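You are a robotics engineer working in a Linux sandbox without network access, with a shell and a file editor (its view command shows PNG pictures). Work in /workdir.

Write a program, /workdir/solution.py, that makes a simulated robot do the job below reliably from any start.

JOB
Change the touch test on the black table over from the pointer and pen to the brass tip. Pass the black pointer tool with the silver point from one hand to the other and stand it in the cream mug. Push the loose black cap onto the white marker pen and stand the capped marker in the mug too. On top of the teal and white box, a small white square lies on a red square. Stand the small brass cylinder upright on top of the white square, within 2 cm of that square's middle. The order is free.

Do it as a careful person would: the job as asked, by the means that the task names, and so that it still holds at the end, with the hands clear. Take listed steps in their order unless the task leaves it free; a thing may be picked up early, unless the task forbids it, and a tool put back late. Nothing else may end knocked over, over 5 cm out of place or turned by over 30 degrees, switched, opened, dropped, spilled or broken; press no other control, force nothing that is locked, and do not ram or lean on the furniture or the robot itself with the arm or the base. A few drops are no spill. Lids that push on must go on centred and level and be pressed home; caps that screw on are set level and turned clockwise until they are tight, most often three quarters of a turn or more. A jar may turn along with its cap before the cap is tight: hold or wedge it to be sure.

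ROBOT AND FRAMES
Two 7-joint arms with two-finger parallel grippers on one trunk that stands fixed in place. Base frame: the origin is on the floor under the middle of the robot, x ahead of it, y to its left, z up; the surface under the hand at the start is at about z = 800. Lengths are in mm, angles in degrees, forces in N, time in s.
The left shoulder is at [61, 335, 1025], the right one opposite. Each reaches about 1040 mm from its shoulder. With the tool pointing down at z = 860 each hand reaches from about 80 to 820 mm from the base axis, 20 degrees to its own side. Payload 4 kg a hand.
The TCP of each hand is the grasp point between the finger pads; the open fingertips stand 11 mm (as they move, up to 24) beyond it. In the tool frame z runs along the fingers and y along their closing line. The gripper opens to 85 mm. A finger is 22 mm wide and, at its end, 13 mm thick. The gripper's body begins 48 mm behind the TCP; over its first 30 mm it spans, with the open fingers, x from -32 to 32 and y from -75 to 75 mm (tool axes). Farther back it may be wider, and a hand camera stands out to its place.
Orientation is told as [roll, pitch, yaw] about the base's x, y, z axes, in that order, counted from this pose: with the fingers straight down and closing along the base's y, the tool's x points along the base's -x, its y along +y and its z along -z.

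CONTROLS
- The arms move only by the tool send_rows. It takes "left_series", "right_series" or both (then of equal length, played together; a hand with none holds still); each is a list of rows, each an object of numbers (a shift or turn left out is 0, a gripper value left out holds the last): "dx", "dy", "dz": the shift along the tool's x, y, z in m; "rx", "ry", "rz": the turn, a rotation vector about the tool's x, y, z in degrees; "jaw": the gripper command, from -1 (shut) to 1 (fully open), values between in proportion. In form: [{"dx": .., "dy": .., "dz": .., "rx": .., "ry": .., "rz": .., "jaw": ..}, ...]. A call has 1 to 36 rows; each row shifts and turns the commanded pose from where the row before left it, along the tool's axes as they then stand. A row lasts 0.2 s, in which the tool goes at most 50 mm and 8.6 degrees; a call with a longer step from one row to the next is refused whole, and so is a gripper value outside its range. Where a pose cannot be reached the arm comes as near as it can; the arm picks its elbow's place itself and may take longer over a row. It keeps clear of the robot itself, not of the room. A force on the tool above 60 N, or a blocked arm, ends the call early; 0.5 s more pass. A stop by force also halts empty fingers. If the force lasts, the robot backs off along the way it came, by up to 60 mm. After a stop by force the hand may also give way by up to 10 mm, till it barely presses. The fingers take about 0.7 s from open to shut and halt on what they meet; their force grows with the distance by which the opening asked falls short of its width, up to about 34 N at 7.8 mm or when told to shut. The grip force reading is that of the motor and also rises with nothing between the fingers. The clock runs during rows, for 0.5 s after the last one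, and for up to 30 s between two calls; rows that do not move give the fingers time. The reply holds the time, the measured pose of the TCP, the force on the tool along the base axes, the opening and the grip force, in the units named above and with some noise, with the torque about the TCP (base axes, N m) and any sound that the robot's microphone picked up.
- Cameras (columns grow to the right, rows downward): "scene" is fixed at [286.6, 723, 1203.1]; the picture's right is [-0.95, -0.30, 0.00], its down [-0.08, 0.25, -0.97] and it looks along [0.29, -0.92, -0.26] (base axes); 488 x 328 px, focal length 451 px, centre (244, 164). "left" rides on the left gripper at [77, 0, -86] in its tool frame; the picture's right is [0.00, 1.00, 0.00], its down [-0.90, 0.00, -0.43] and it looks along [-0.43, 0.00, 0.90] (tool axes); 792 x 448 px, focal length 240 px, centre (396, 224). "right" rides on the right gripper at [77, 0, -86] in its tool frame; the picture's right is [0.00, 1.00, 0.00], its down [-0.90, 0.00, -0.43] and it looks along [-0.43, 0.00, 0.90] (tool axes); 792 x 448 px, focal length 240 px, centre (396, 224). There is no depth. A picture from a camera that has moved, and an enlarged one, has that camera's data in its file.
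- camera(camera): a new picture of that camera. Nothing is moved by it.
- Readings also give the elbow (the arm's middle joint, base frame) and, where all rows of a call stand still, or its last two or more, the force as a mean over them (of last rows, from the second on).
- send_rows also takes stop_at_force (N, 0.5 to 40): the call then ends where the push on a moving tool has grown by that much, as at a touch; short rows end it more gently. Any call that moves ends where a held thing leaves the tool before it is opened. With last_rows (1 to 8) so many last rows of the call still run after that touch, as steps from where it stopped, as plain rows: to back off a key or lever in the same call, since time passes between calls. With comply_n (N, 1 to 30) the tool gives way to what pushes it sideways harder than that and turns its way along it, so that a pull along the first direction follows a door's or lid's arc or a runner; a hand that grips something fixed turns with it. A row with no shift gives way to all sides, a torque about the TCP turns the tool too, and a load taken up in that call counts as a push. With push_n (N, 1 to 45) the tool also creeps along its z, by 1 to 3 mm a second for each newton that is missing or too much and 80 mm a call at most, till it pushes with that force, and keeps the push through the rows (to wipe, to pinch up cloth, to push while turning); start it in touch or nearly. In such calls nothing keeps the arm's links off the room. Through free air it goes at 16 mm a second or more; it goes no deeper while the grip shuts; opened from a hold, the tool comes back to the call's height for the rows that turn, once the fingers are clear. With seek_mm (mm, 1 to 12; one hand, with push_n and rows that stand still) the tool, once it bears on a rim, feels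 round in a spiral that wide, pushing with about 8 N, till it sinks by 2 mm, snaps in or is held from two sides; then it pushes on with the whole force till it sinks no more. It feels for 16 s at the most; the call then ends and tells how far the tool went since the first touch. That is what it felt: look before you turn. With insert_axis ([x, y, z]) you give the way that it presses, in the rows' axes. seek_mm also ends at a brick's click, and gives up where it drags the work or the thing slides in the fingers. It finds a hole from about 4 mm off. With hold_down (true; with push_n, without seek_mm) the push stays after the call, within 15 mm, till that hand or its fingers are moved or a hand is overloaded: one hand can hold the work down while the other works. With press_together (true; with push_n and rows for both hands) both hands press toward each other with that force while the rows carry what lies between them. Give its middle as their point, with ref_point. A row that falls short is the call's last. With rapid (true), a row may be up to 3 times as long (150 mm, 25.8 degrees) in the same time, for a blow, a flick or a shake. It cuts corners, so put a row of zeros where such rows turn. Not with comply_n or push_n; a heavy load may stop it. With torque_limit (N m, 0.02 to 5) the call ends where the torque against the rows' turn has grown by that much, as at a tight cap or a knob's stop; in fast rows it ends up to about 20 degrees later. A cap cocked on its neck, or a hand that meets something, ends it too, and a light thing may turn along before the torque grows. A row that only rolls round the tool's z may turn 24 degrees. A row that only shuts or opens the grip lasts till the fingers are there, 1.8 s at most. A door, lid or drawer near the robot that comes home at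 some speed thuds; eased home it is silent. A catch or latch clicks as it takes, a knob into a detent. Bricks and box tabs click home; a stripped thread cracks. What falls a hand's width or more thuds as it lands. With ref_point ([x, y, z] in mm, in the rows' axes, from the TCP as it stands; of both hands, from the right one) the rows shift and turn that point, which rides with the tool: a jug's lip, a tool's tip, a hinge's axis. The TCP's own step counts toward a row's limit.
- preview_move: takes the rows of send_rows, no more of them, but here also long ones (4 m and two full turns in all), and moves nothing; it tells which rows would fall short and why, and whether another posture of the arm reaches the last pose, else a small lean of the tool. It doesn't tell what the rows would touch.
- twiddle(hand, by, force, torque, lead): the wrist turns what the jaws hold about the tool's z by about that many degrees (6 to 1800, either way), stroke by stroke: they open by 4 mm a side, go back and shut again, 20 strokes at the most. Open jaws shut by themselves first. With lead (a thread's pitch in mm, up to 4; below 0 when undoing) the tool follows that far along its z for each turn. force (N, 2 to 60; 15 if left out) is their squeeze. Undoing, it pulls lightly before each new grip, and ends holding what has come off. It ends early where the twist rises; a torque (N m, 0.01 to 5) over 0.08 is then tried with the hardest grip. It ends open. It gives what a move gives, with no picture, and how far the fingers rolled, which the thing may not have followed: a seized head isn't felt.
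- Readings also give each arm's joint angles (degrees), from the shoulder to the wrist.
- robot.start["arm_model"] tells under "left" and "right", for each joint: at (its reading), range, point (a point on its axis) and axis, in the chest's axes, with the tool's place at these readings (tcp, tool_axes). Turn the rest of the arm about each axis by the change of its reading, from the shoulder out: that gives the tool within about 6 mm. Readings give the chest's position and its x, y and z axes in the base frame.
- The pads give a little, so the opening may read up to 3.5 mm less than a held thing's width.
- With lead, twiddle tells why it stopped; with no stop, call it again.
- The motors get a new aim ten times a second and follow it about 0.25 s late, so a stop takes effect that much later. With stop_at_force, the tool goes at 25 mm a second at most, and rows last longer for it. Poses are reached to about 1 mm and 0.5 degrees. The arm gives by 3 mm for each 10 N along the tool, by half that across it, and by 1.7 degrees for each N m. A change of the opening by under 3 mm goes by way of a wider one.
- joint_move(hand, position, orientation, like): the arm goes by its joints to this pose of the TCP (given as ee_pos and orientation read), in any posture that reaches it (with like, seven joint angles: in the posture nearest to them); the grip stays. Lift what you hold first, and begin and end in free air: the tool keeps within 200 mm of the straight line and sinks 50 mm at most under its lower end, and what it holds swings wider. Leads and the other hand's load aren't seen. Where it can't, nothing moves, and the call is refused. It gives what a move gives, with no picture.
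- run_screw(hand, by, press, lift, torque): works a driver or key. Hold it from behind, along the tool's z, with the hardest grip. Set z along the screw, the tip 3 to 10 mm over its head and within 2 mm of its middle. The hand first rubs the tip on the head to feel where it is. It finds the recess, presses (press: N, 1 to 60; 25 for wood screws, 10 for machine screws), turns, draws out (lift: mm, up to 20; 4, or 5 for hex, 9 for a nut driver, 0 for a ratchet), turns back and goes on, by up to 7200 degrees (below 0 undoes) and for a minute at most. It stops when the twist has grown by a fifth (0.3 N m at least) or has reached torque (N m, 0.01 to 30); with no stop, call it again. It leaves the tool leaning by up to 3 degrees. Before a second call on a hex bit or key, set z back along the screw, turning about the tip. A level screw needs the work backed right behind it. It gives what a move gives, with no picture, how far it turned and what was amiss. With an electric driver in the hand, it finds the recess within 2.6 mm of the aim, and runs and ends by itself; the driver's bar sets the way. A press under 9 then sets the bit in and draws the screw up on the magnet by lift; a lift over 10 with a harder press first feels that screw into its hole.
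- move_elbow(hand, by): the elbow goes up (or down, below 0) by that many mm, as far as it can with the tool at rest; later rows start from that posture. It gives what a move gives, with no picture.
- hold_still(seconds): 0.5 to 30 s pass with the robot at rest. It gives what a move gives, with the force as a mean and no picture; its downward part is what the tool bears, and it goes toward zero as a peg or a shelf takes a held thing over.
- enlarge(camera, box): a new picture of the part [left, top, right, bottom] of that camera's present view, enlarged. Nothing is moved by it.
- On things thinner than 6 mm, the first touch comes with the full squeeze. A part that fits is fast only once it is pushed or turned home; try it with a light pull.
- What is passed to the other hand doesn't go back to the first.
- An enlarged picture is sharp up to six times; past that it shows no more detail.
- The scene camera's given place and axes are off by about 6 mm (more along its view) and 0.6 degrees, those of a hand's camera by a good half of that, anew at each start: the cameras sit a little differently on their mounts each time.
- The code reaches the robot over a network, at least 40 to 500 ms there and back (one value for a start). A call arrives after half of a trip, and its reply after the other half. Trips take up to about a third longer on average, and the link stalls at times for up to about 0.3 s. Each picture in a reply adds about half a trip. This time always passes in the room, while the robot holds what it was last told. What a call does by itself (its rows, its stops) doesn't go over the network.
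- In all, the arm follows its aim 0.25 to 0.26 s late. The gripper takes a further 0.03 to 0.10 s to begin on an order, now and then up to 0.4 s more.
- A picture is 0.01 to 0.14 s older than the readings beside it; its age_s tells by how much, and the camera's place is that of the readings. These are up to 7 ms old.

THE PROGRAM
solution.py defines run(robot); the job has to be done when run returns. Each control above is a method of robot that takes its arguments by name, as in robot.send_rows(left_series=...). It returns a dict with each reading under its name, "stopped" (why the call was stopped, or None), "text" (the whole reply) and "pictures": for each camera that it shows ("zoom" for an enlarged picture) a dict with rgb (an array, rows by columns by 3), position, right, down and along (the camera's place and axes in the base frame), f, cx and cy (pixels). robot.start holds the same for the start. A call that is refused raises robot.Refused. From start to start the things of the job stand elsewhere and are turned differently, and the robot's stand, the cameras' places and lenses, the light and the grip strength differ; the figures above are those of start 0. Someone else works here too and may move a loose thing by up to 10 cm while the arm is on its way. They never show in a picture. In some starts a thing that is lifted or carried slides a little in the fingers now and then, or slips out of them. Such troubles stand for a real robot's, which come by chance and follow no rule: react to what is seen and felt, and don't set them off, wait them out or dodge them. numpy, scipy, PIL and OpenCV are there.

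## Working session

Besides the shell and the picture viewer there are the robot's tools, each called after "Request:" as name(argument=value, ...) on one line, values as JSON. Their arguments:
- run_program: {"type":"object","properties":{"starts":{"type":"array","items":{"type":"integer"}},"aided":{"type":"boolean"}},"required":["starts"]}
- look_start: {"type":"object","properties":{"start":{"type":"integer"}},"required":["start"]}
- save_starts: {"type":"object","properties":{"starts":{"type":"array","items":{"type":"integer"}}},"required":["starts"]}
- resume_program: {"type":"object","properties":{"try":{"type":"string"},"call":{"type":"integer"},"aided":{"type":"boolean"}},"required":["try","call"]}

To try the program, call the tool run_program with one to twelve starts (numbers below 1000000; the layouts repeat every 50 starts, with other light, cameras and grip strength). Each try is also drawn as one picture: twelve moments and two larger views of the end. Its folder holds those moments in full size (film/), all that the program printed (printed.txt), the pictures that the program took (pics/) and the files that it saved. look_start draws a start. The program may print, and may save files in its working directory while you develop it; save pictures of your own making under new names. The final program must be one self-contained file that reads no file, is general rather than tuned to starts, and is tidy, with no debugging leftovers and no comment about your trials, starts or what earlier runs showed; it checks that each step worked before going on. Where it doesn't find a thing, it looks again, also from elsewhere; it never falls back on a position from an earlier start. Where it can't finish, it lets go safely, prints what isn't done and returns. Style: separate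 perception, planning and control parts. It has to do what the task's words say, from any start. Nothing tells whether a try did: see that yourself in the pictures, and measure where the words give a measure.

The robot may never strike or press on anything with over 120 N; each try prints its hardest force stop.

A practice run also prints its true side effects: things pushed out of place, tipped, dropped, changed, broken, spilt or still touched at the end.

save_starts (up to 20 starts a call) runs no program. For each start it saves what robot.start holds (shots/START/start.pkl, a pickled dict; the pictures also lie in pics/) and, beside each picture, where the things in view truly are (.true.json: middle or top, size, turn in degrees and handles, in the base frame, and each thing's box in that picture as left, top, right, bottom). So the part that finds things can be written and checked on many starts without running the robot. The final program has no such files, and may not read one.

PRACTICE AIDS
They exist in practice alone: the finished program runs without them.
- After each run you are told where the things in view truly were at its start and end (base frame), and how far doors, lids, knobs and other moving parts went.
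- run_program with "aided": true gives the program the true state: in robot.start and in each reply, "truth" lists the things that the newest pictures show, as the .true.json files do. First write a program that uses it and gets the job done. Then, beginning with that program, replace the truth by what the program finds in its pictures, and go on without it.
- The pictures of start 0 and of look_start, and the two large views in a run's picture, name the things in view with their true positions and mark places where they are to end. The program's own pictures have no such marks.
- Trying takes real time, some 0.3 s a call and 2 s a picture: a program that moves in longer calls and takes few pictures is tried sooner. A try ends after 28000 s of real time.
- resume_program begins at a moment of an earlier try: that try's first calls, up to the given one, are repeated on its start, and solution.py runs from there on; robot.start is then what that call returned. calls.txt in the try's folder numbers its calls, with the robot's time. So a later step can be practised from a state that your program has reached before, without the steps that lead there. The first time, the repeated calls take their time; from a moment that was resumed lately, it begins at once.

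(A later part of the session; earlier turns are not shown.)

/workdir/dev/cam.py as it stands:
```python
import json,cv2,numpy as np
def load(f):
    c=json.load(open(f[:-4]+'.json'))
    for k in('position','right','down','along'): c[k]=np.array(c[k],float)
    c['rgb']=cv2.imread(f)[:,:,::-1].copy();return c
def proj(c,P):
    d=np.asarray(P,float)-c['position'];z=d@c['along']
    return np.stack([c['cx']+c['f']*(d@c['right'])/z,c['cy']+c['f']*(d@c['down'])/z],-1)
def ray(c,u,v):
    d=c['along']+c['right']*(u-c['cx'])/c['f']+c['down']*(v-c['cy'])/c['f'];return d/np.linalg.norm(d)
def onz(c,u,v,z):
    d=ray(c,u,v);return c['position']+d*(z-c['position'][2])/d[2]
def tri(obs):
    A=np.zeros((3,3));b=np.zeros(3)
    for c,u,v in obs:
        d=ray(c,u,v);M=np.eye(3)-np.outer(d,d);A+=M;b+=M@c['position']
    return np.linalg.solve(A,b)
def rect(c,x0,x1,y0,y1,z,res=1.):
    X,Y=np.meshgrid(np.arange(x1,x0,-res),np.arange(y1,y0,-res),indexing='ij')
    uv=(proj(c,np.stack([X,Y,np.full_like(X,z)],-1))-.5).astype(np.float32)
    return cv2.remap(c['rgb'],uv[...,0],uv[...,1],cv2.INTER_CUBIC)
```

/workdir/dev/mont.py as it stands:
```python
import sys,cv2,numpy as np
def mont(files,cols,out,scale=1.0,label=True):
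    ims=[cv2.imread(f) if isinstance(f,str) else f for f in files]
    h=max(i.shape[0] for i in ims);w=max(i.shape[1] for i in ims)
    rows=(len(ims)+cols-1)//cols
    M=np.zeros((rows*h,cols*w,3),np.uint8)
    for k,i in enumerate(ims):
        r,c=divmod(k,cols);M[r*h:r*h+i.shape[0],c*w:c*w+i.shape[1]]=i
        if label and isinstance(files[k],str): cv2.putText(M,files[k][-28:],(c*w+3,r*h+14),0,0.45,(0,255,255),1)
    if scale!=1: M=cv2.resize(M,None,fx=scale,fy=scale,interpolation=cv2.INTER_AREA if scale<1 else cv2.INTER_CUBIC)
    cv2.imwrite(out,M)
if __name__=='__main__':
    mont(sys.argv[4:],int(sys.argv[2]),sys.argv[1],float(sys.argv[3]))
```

View /workdir/dev/m1.png

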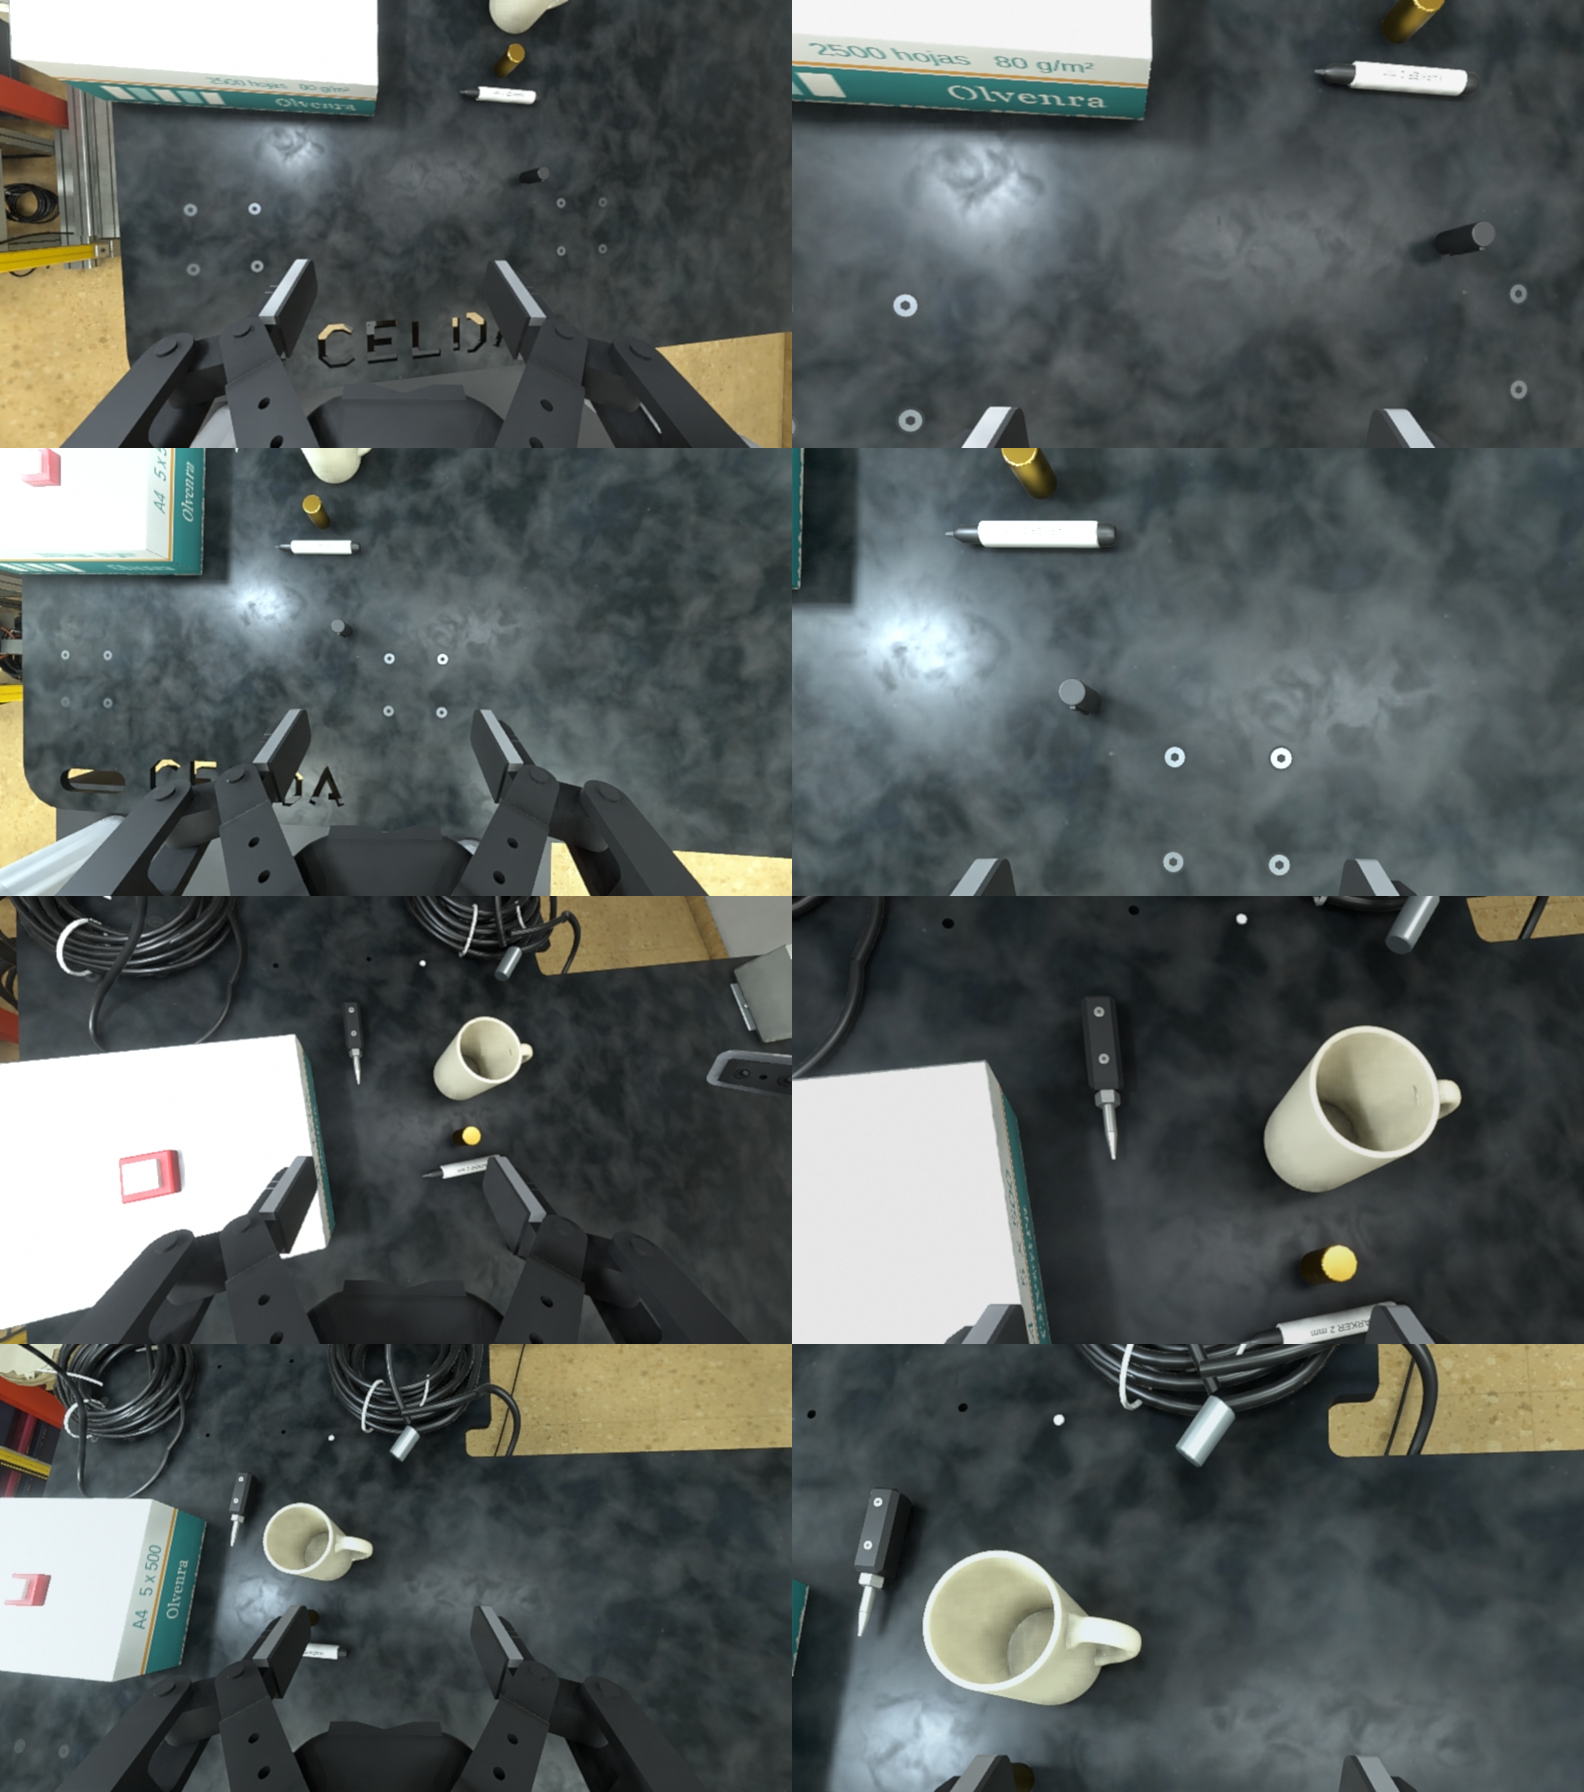

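```bash
cd /workdir; mkdir -p parts; cat > parts/00_head.py <<'E'
"""Change the touch test over from pointer and pen to the brass tip.

The brass cylinder is stood on the white square, the pointer is passed from hand to hand
and stood in the mug, and the marker is capped between the two hands and stood in the mug.

The file has five parts: geometry, perception, planning, control and the job itself.
Lengths are in mm and angles in degrees; poses are 4 x 4 matrices in the base frame.
"""
import itertools
from dataclasses import dataclass

import cv2
import numpy as np
from scipy.optimize import least_squares
from scipy.spatial.transform import Rotation

E
cat > parts/10_geometry.py <<'E'
# ======================================================================================
# Geometry
# ======================================================================================

HANDS = ("left", "right")
OTHER = {"left": "right", "right": "left"}
SIDE = {"left": 1.0, "right": -1.0}
X, Y, Z = np.eye(3)
TABLE_Z = 800.0
FULL_OPENING = 85.0
READING_AXES = np.diag([-1.0, 1.0, -1.0])    # the tool's axes at orientation [0, 0, 0]
WORKING_AXES = np.diag([1.0, -1.0, -1.0])    # fingers down, camera on the far side


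def unit(v):
    v = np.asarray(v, float)
    return v / np.maximum(np.linalg.norm(v, axis=-1, keepdims=True), 1e-9)


def heading(angle):
    """Level unit vector(s) at this angle from the base's x."""
    a = np.radians(angle)
    return np.stack([np.cos(a), np.sin(a), np.zeros_like(a)], -1)


def bearing(v):
    return np.degrees(np.arctan2(v[..., 1], v[..., 0]))


def angle_between(a, b):
    return np.degrees(np.arccos(np.clip(np.sum(unit(a) * unit(b), -1), -1.0, 1.0)))


def wrap(angle):
    return (angle + 180.0) % 360.0 - 180.0


def make_pose(position=(0.0, 0.0, 0.0), axes=np.eye(3)):
    """Pose(s) from position(s) and axes; leading dimensions are broadcast."""
    position, axes = np.asarray(position, float), np.asarray(axes, float)
    pose = np.zeros(np.broadcast_shapes(position.shape[:-1], axes.shape[:-2]) + (4, 4))
    pose[..., :3, :3], pose[..., :3, 3], pose[..., 3, 3] = axes, position, 1.0
    return pose


def rotation(vector):
    vector = np.asarray(vector, float)
    matrices = Rotation.from_rotvec(vector.reshape(-1, 3), degrees=True).as_matrix()
    return matrices.reshape(vector.shape[:-1] + (3, 3))


def turn(axis, angle):
    """Pose(s) that only turn about an axis through the origin."""
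    return make_pose(axes=rotation(np.asarray(angle, float)[..., None] * axis))


def shifted(pose, by):
    return make_pose(pose[..., :3, 3] + by, pose[..., :3, :3])


def inverse(pose):
    return np.linalg.inv(pose)


def apply(pose, points):
    """Points (m x 3) in the frame of pose(s), taken to the outer frame."""
    return np.asarray(points, float) @ np.swapaxes(pose[..., :3, :3], -1, -2) + pose[..., None, :3, 3]


def along(pose, distance):
    """The point that lies this far along a pose's z."""
    return pose[..., :3, 3] + pose[..., :3, 2] * distance


def grid(*values):
    """All combinations of the given values, one flat array for each."""
    return [g.ravel() for g in np.meshgrid(*[np.asarray(v, float) for v in values], indexing="ij")]


def swing(direction):
    """Rotation vector of the shortest turn from straight down to this direction."""
    return unit(np.cross(-Z, direction)) * angle_between(-Z, direction)[..., None]


def tool_pose(position, tilt, azimuth, twist):
    """Tool leaning by tilt so that it points toward azimuth, its camera toward twist."""
    lean = rotation(np.asarray(tilt, float)[..., None] * np.cross(heading(azimuth), Z))
    return make_pose(position, lean @ rotation(np.asarray(twist, float)[..., None] * Z) @ WORKING_AXES)


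def fingertip(opening):
    """How far the fingertips stand beyond the TCP; they swing on a parallel linkage."""
    return np.sqrt(57.15 ** 2 - (opening / 2 - 6.2) ** 2) - 33.15


def hand_boxes(opening):
    """The hand as boxes (lowest corner, highest corner) in its tool frame, fingers first."""
    tip, half = fingertip(opening), opening / 2
    wide = max(64.0, half + 33)
    one_side = [((-11, half, tip - 38), (11, half + 13, tip)),
                ((-15, half, tip - 56), (15, half + 30, tip - 33)),
                ((-20, min(half, 8), -100), (20, wide, tip - 54))]
    boxes = []
    for low, high in one_side:
        boxes += [(low, high), ((low[0], -high[1], low[2]), (high[0], -low[1], high[2]))]
    return np.array(boxes + [((-32, -40, -80), (32, 40, -48)), ((-42, -45, -150), (42, 45, -80))], float)


def box_corners(low, high):
    return np.array(list(itertools.product(*zip(low, high))), float)


E
cat > parts/20_view.py <<'E'
# ======================================================================================
# Perception
# ======================================================================================

class View:
    """One picture with its camera, and where the hands were when it was taken."""

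    def __init__(self, picture, hand, hands):
        self.rgb = np.ascontiguousarray(picture["rgb"], np.uint8)
        self.f, self.cx, self.cy = picture["f"], picture["cx"], picture["cy"]
        axes = np.column_stack([picture["right"], picture["down"], picture["along"]])
        self.given = make_pose(picture["position"], Rotation.from_matrix(axes).as_matrix())
        self.hand, self.hands = hand, hands
        self._edges = {}
        self.correct(np.eye(4))

    def correct(self, mount_error):
        self.pose = self.given @ mount_error
        self.eye = self.pose[:3, 3]
        self._open = None

    def project(self, points):
        """Pixel indices of points; those behind the camera land far outside the picture."""
        p = (points - self.eye) @ self.pose[:3, :3]
        depth = np.maximum(p[..., 2:], 1e-2)
        return (self.f * p[..., :2] / depth + (self.cx - 0.5, self.cy - 0.5)).astype(np.float32)

    def on_level(self, pixels, z):
        """Where the rays through these pixels meet the height z."""
        flat = (np.asarray(pixels, float) + 0.5 - (self.cx, self.cy)) / self.f
        rays = np.concatenate([flat, np.ones_like(flat[..., :1])], -1) @ self.pose[:3, :3].T
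        return self.eye + rays * (z - self.eye[2]) / rays[..., 2:]

    def pixel_size(self, point):
        return max((point - self.eye) @ self.pose[:3, 2], 1.0) / self.f

    def open_area(self):
        """1 where the picture shows something other than the hands."""
        if self._open is None:
            self._open = np.ones(self.rgb.shape[:2], np.uint8)
            for tool, opening in self.hands.values():
                for low, high in hand_boxes(opening):
                    corners = apply(tool, box_corners(low - 1, high + 1))
                    ahead = (corners - self.eye) @ self.pose[:3, 2] > 5
                    if ahead.sum() >= 3:
                        pixels = self.project(corners[ahead]).astype(np.int32)
                        cv2.fillConvexPoly(self._open, cv2.convexHull(pixels), 0)
            self._open[[0, 1, -2, -1]] = self._open[:, [0, 1, -2, -1]] = 0
        return self._open


def sample(image, pixels):
    """Interpolated image values at pixel indices of any shape; zero outside."""
    flat = pixels.reshape(-1, 2)
    rows = np.concatenate([flat, np.zeros((-len(flat) % 256, 2), np.float32)]).reshape(-1, 256, 2)
    values = cv2.remap(image, rows, None, cv2.INTER_LINEAR)
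    return values.reshape((-1,) + image.shape[2:])[:len(flat)].reshape(pixels.shape[:-1] + image.shape[2:])


def level_grid(area, z, step):
    """Points of a level map over area = (x0, x1, y0, y1); rows go along x, columns along y."""
    x, y = np.meshgrid(np.arange(area[0], area[1], step), np.arange(area[2], area[3], step), indexing="ij")
    return np.stack([x, y, np.full(x.shape, z)], -1)


def blur(image, sigma):
    return cv2.GaussianBlur(image, (0, 0), sigma)


# --- calibration of the hand cameras on the table's mottling ---------------------------

def table_pattern(view, points):
    """The table's mottling as a level map, and where that map is valid."""
    pixels = view.project(points)
    grey = np.log(sample(view.rgb, pixels).astype(np.float32).mean(-1) + 10)
    valid = (sample(view.open_area(), pixels) > 0) & (grey < np.log(170))
    valid &= (view.eye[2] - points[..., 2]) > 0.55 * np.linalg.norm(points - view.eye, axis=-1)
    valid = cv2.erode(valid.astype(np.uint8), np.ones((5, 5), np.uint8))
    return np.clip(blur(grey, 1.0) - blur(grey, 4.0), -0.08, 0.08), valid


def match_patches(first, second, reach, half=15):
    """Map indices of patches in the first pattern and of the same patches in the second."""
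    (a, a_valid), (b, b_valid) = first, second
    both = cv2.erode(a_valid & b_valid, np.ones((2 * half + 1, 2 * half + 1), np.uint8))
    edge = half + reach
    matches = []
    for i in range(edge, a.shape[0] - edge, half + 5):
        for j in range(edge, a.shape[1] - edge, half + 5):
            if not both[i, j]:
                continue
            likeness = cv2.matchTemplate(b[i - edge:i + edge + 1, j - edge:j + edge + 1],
                                         a[i - half:i + half + 1, j - half:j + half + 1], cv2.TM_CCOEFF_NORMED)
            u, v = np.unravel_index(likeness.argmax(), likeness.shape)
            if likeness[u, v] > 0.65 and 0 < min(u, v) and max(u, v) < 2 * reach:
                du, dv = [(c[0] - c[2]) / (2 * (c[0] - 2 * c[1] + c[2]) - 1e-9)
                          for c in (likeness[u - 1:u + 2, v], likeness[u, v - 1:v + 2])]
                matches.append((i, j, i + u + du - reach, j + v + dv - reach))
    return np.array(matches).reshape(-1, 4)


def calibrate(views, area=(200, 950, -550, 350), step=1.5):
    """Mount errors of both hand cameras that make all views agree on the table's pattern."""
    points = level_grid(area, TABLE_Z, step)
    errors = np.zeros(12)

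    def mounts(values):
        return {hand: make_pose(v[:3], rotation(v[3:])) for hand, v in zip(HANDS, values.reshape(2, 6))}

    def set_mounts(values):
        poses = mounts(values)
        for view in views:
            view.correct(poses[view.hand])

    def pixels_of(view, indices):
        return view.project(points[0, 0] + step * np.pad(indices, ((0, 0), (0, 1))))

    def disagreement(values):
        set_mounts(values)
        gaps = [(a.on_level(pa, TABLE_Z) - b.on_level(pb, TABLE_Z))[:, :2].ravel() for a, pa, b, pb in pairs]
        return np.concatenate(gaps + [values / np.tile([20, 20, 20, 2, 2, 2], 2)])

    for reach in (12, 4):
        set_mounts(errors)
        patterns = [table_pattern(view, points) for view in views]
        pairs = []
        for (a, first), (b, second) in itertools.combinations(zip(views, patterns), 2):
            found = match_patches(first, second, reach)
            if len(found) >= 5:
                pairs.append((a, pixels_of(a, found[:, :2]), b, pixels_of(b, found[:, 2:])))
        errors = least_squares(disagreement, errors, loss="cauchy", f_scale=reach / 10, max_nfev=30).x
    set_mounts(errors)
    return mounts(errors)


E
cat > dev/lib.py <<'E'
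import glob,pickle,time,sys
src=''.join(open(f).read() for f in sorted(glob.glob('/workdir/parts/*.py')))
exec(compile(src,'parts','exec'),globals())
np.set_printoptions(precision=2,suppress=True,linewidth=200)
def load_survey(d):
    S,T=pickle.load(open(d+'/shots.pkl','rb'))
    V=[]
    for tag,h,c,(p,R) in S:
        other=[s for s in S if s[0]==tag and s[1]!=h][0]
        v=View(c,h,{h:(make_pose(p,R),85.),OTHER[h]:(make_pose(*other[3]),85.)});v.tag=tag;V.append(v)
    return V,T
E
cat > dev/t_cal.py <<'E'
from lib import *
from mont import mont
ims=[];cal={}
for d in sorted(glob.glob('/workdir/runs/006_*')):
    V,T=load_survey(d);t=time.time()
    m=calibrate([v for v in V if not v.tag.endswith('z')]);t=time.time()-t
    m2=calibrate([v for v in V if v.tag in('start','nearz','farz')])
    cal[d]=m
    f=lambda M:np.r_[M[:3,3],Rotation.from_matrix(M[:3,:3]).as_rotvec(degrees=True)]
    print(d[-8:],round(t,1),f(m['left']),f(m['right']),'diff',f(m2['left'])-f(m['left']),f(m2['right'])-f(m['right']))
    for v in V:
        if v.tag=='near':
            v.correct(m[v.hand]);tool=v.hands[v.hand][0]
            y,z=np.meshgrid(np.arange(38,56,.1),np.arange(16,-30,-.1))
            im=sample(v.rgb,v.project(apply(tool,np.stack([np.full(y.size,11.),y.ravel(),z.ravel()],-1))).reshape(y.shape+(2,)))[:,:,::-1].copy()
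            cv2.line(im,(45,0),(45,500),(0,0,255));cv2.line(im,(0,50),(500,50),(0,0,255));ims.append(im)
pickle.dump(cal,open('/workdir/dev/cal.pkl','wb'))
mont(ims,12,'/workdir/dev/m1.png',0.8)
E
cd dev; python3 t_cal.py
```

```text
6_start0 9.9 [-1.59  0.37  5.48  0.32 -0.08  0.38] [ 2.6  -1.22 -0.12 -0.09  0.34 -0.25] diff [-0.17 -0.28 -0.11 -0.06  0.02 -0.  ] [-0.11 -0.35 -0.04 -0.05  0.02  0.  ]
6_start1 10.6 [-1.2  -0.24 -1.56 -0.08  0.16 -0.01] [ 5.83  1.27 -0.17 -0.26 -0.14  0.02] diff [ 0.19 -0.35  0.   -0.05 -0.01 -0.02] [ 0.17 -0.83 -0.2  -0.13 -0.02 -0.02]
_start11 10.3 [ 1.16 -2.51 -0.18 -0.21  0.23  0.39] [-2.14 -0.16 -0.33  0.04 -0.19 -0.1 ] diff [ 0.06  0.36  0.03  0.03 -0.01  0.03] [-0.26  0.26  0.12  0.03  0.02  0.03]
_start13 11.5 [-0.49 -0.78  2.02 -0.05 -0.14 -0.15] [-2.75  2.76 -1.51  0.01 -0.14 -0.26] diff [-0.01  0.18  0.27  0.02  0.01 -0.05] [-0.49 -0.21  0.31 -0.03  0.07 -0.06]
_start15 9.9 [ 4.42  0.78 -1.69 -0.18  0.07 -0.15] [-2.1   0.   -1.84  0.49 -0.09 -0.46] diff [ 0.14 -0.08  0.08 -0.01 -0.02 -0.  ] [ 0.04  0.51 -0.07  0.06 -0.01 -0.  ]
_start17 8.6 [-2.26  1.58  1.18  0.03 -0.18 -0.19] [ 3.58  0.78 -4.18  0.15 -0.21 -0.02] diff [-0.13  0.12  0.11  0.01  0.01  0.01] [ 0.01 -0.17  0.31 -0.01 -0.01  0.01]
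_start19 8.1 [-0.12 -1.43  4.35  0.05  0.1   0.08] [-1.47  2.07 -1.05  0.02  0.11  0.18] diff [-0.19  0.02 -0.13 -0.02  0.01  0.03] [ 0.15  0.22 -0.37  0.02 -0.01 -0.01]
_start23 9.4 [-1.3   1.18  3.89 -0.15 -0.1  -0.23] [ 1.43 -0.07  3.67 -0.06 -0.17 -0.15] diff [ 0.34  0.1   0.46  0.02 -0.04 -0.01] [-0.24 -0.11  0.68 -0.01  0.02  0.01]
_start29 9.0 [ 2.01  5.55  0.02 -0.28  0.07  0.06] [-2.77 -2.98  2.28  0.23  0.13 -0.32] diff [ 0.01  0.24 -0.04  0.02 -0.01  0.03] [ 0.1   0.76 -0.15  0.09 -0.01 -0.  ]
6_start3 8.9 [ 1.58 -0.98 -2.67  0.32 -0.05  0.04] [-0.3   2.54  2.54  0.5  -0.    0.23] diff [ 0.13  0.1  -0.03  0.02 -0.02 -0.  ] [ 0.18  0.17 -0.31  0.01 -0.03 -0.  ]
6_start5 8.5 [ 0.68 -0.97  1.2  -0.15  0.1   0.24] [ 1.33 -5.83  0.4  -0.17 -0.11  0.01] diff [-0.02 -0.16 -0.22 -0.01  0.   -0.02] [ 0.24 -0.07 -0.21 -0.01 -0.03 -0.03]
6_start7 8.2 [-2.04 -0.07  4.95  0.04  0.36  0.16] [ 2.25 -1.47  5.84  0.01 -0.1   0.39] diff [ 0.34  0.03  0.41  0.02 -0.04  0.01] [ 0.02 -0.01  0.25 -0.01 -0.02  0.03]
```

View /workdir/dev/m1.png

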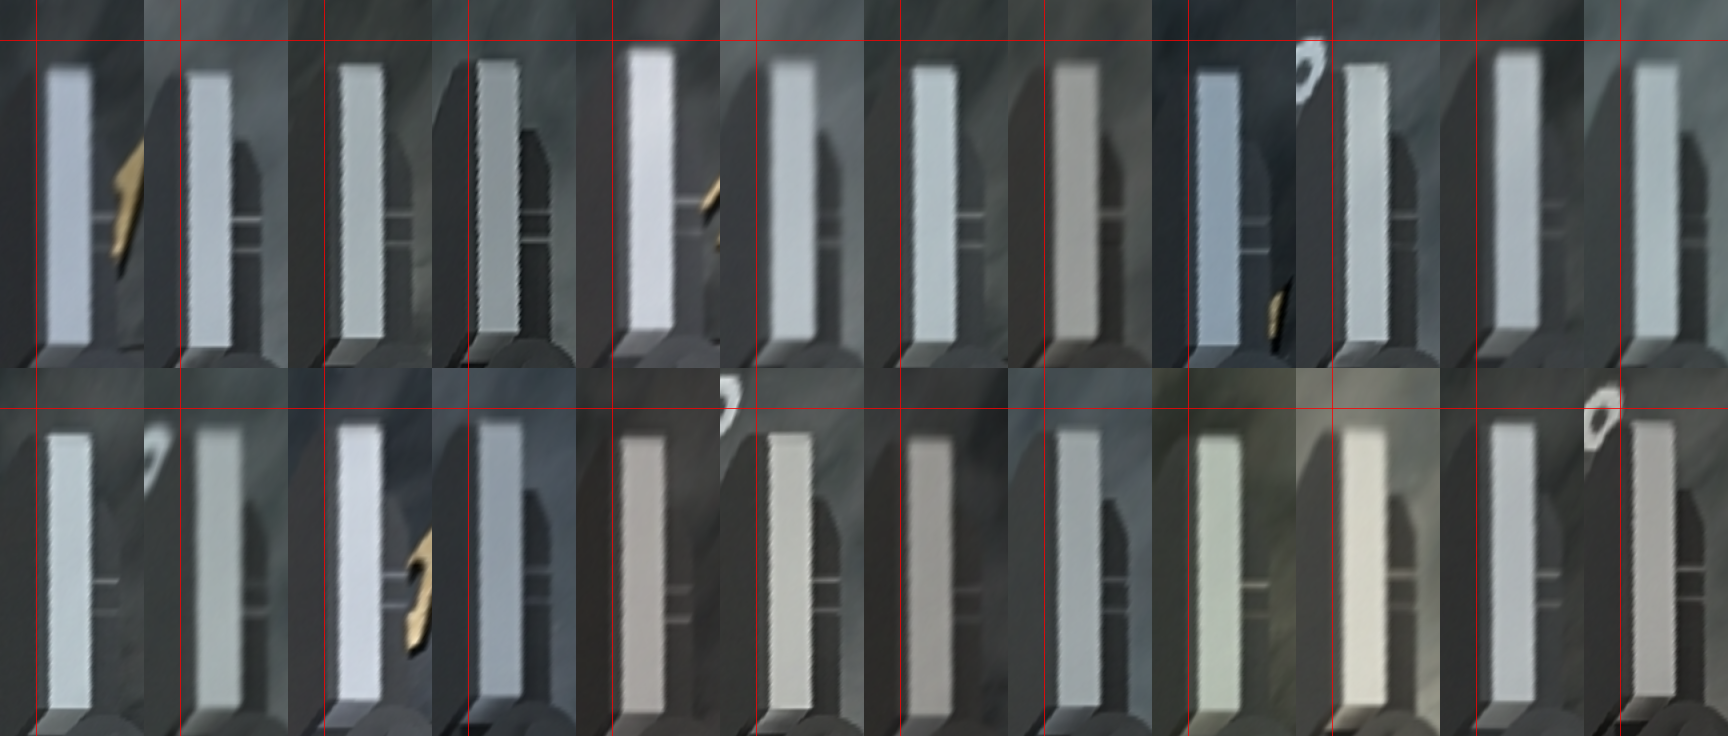

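```bash
cd /workdir/dev; cat > t_dim.py <<'E'
from lib import *
import cam
cal=pickle.load(open('cal.pkl','rb'))
def ld(f,h,s):
    v=View(cam.load(f),h,{});v.correct(cal['/workdir/runs/006_start%d'%s][h]);return v
def strip(v,c,yaw,z,L=70,W=18,k=10):
    a=heading(yaw);b=np.cross(a,Z)
    s,t=np.meshgrid(np.arange(-L,L,1/k),np.arange(-W,W,1/k))
    P=np.array([c[0],c[1],z])+s[...,None]*a+t[...,None]*b
    im=sample(v.rgb,v.project(P))[:,:,::-1].copy()
    for x in range(-L,L,5):
        cv2.line(im,((x+L)*k,0),((x+L)*k,14 if x%10 else 24),(0,255,255))
        if x%10==0:cv2.putText(im,str(x),((x+L)*k+2,24),0,.45,(0,255,255))
    for y in range(-15,16,5):cv2.line(im,(0,(y+W)*k),(30,(y+W)*k),(0,255,255))
    return im
P='/workdir/runs/003_start5/pics/'
ims=[strip(ld(P+'011_zoom.png','right',5),(572,-36),88,808.5,W=13),strip(ld(P+'017_zoom.png','right',5),(506,-45),74,811),strip(ld(P+'017_zoom.png','right',5),(506,-45),74,822)]
V,T=load_survey('/workdir/runs/006_start17')
v=[v for v in V if v.tag=='farz' and v.hand=='right'][0];v.correct(cal['/workdir/runs/006_start17']['right'])
a=strip(v,(705,-129),-92,895,W=50,k=5);b=strip(v,(705,-129),-92,870,W=50,k=5)
cv2.imwrite('m1.png',np.vstack(ims+[np.hstack([a,b])]))
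E
python3 t_dim.py
```

```text
(no output)
```

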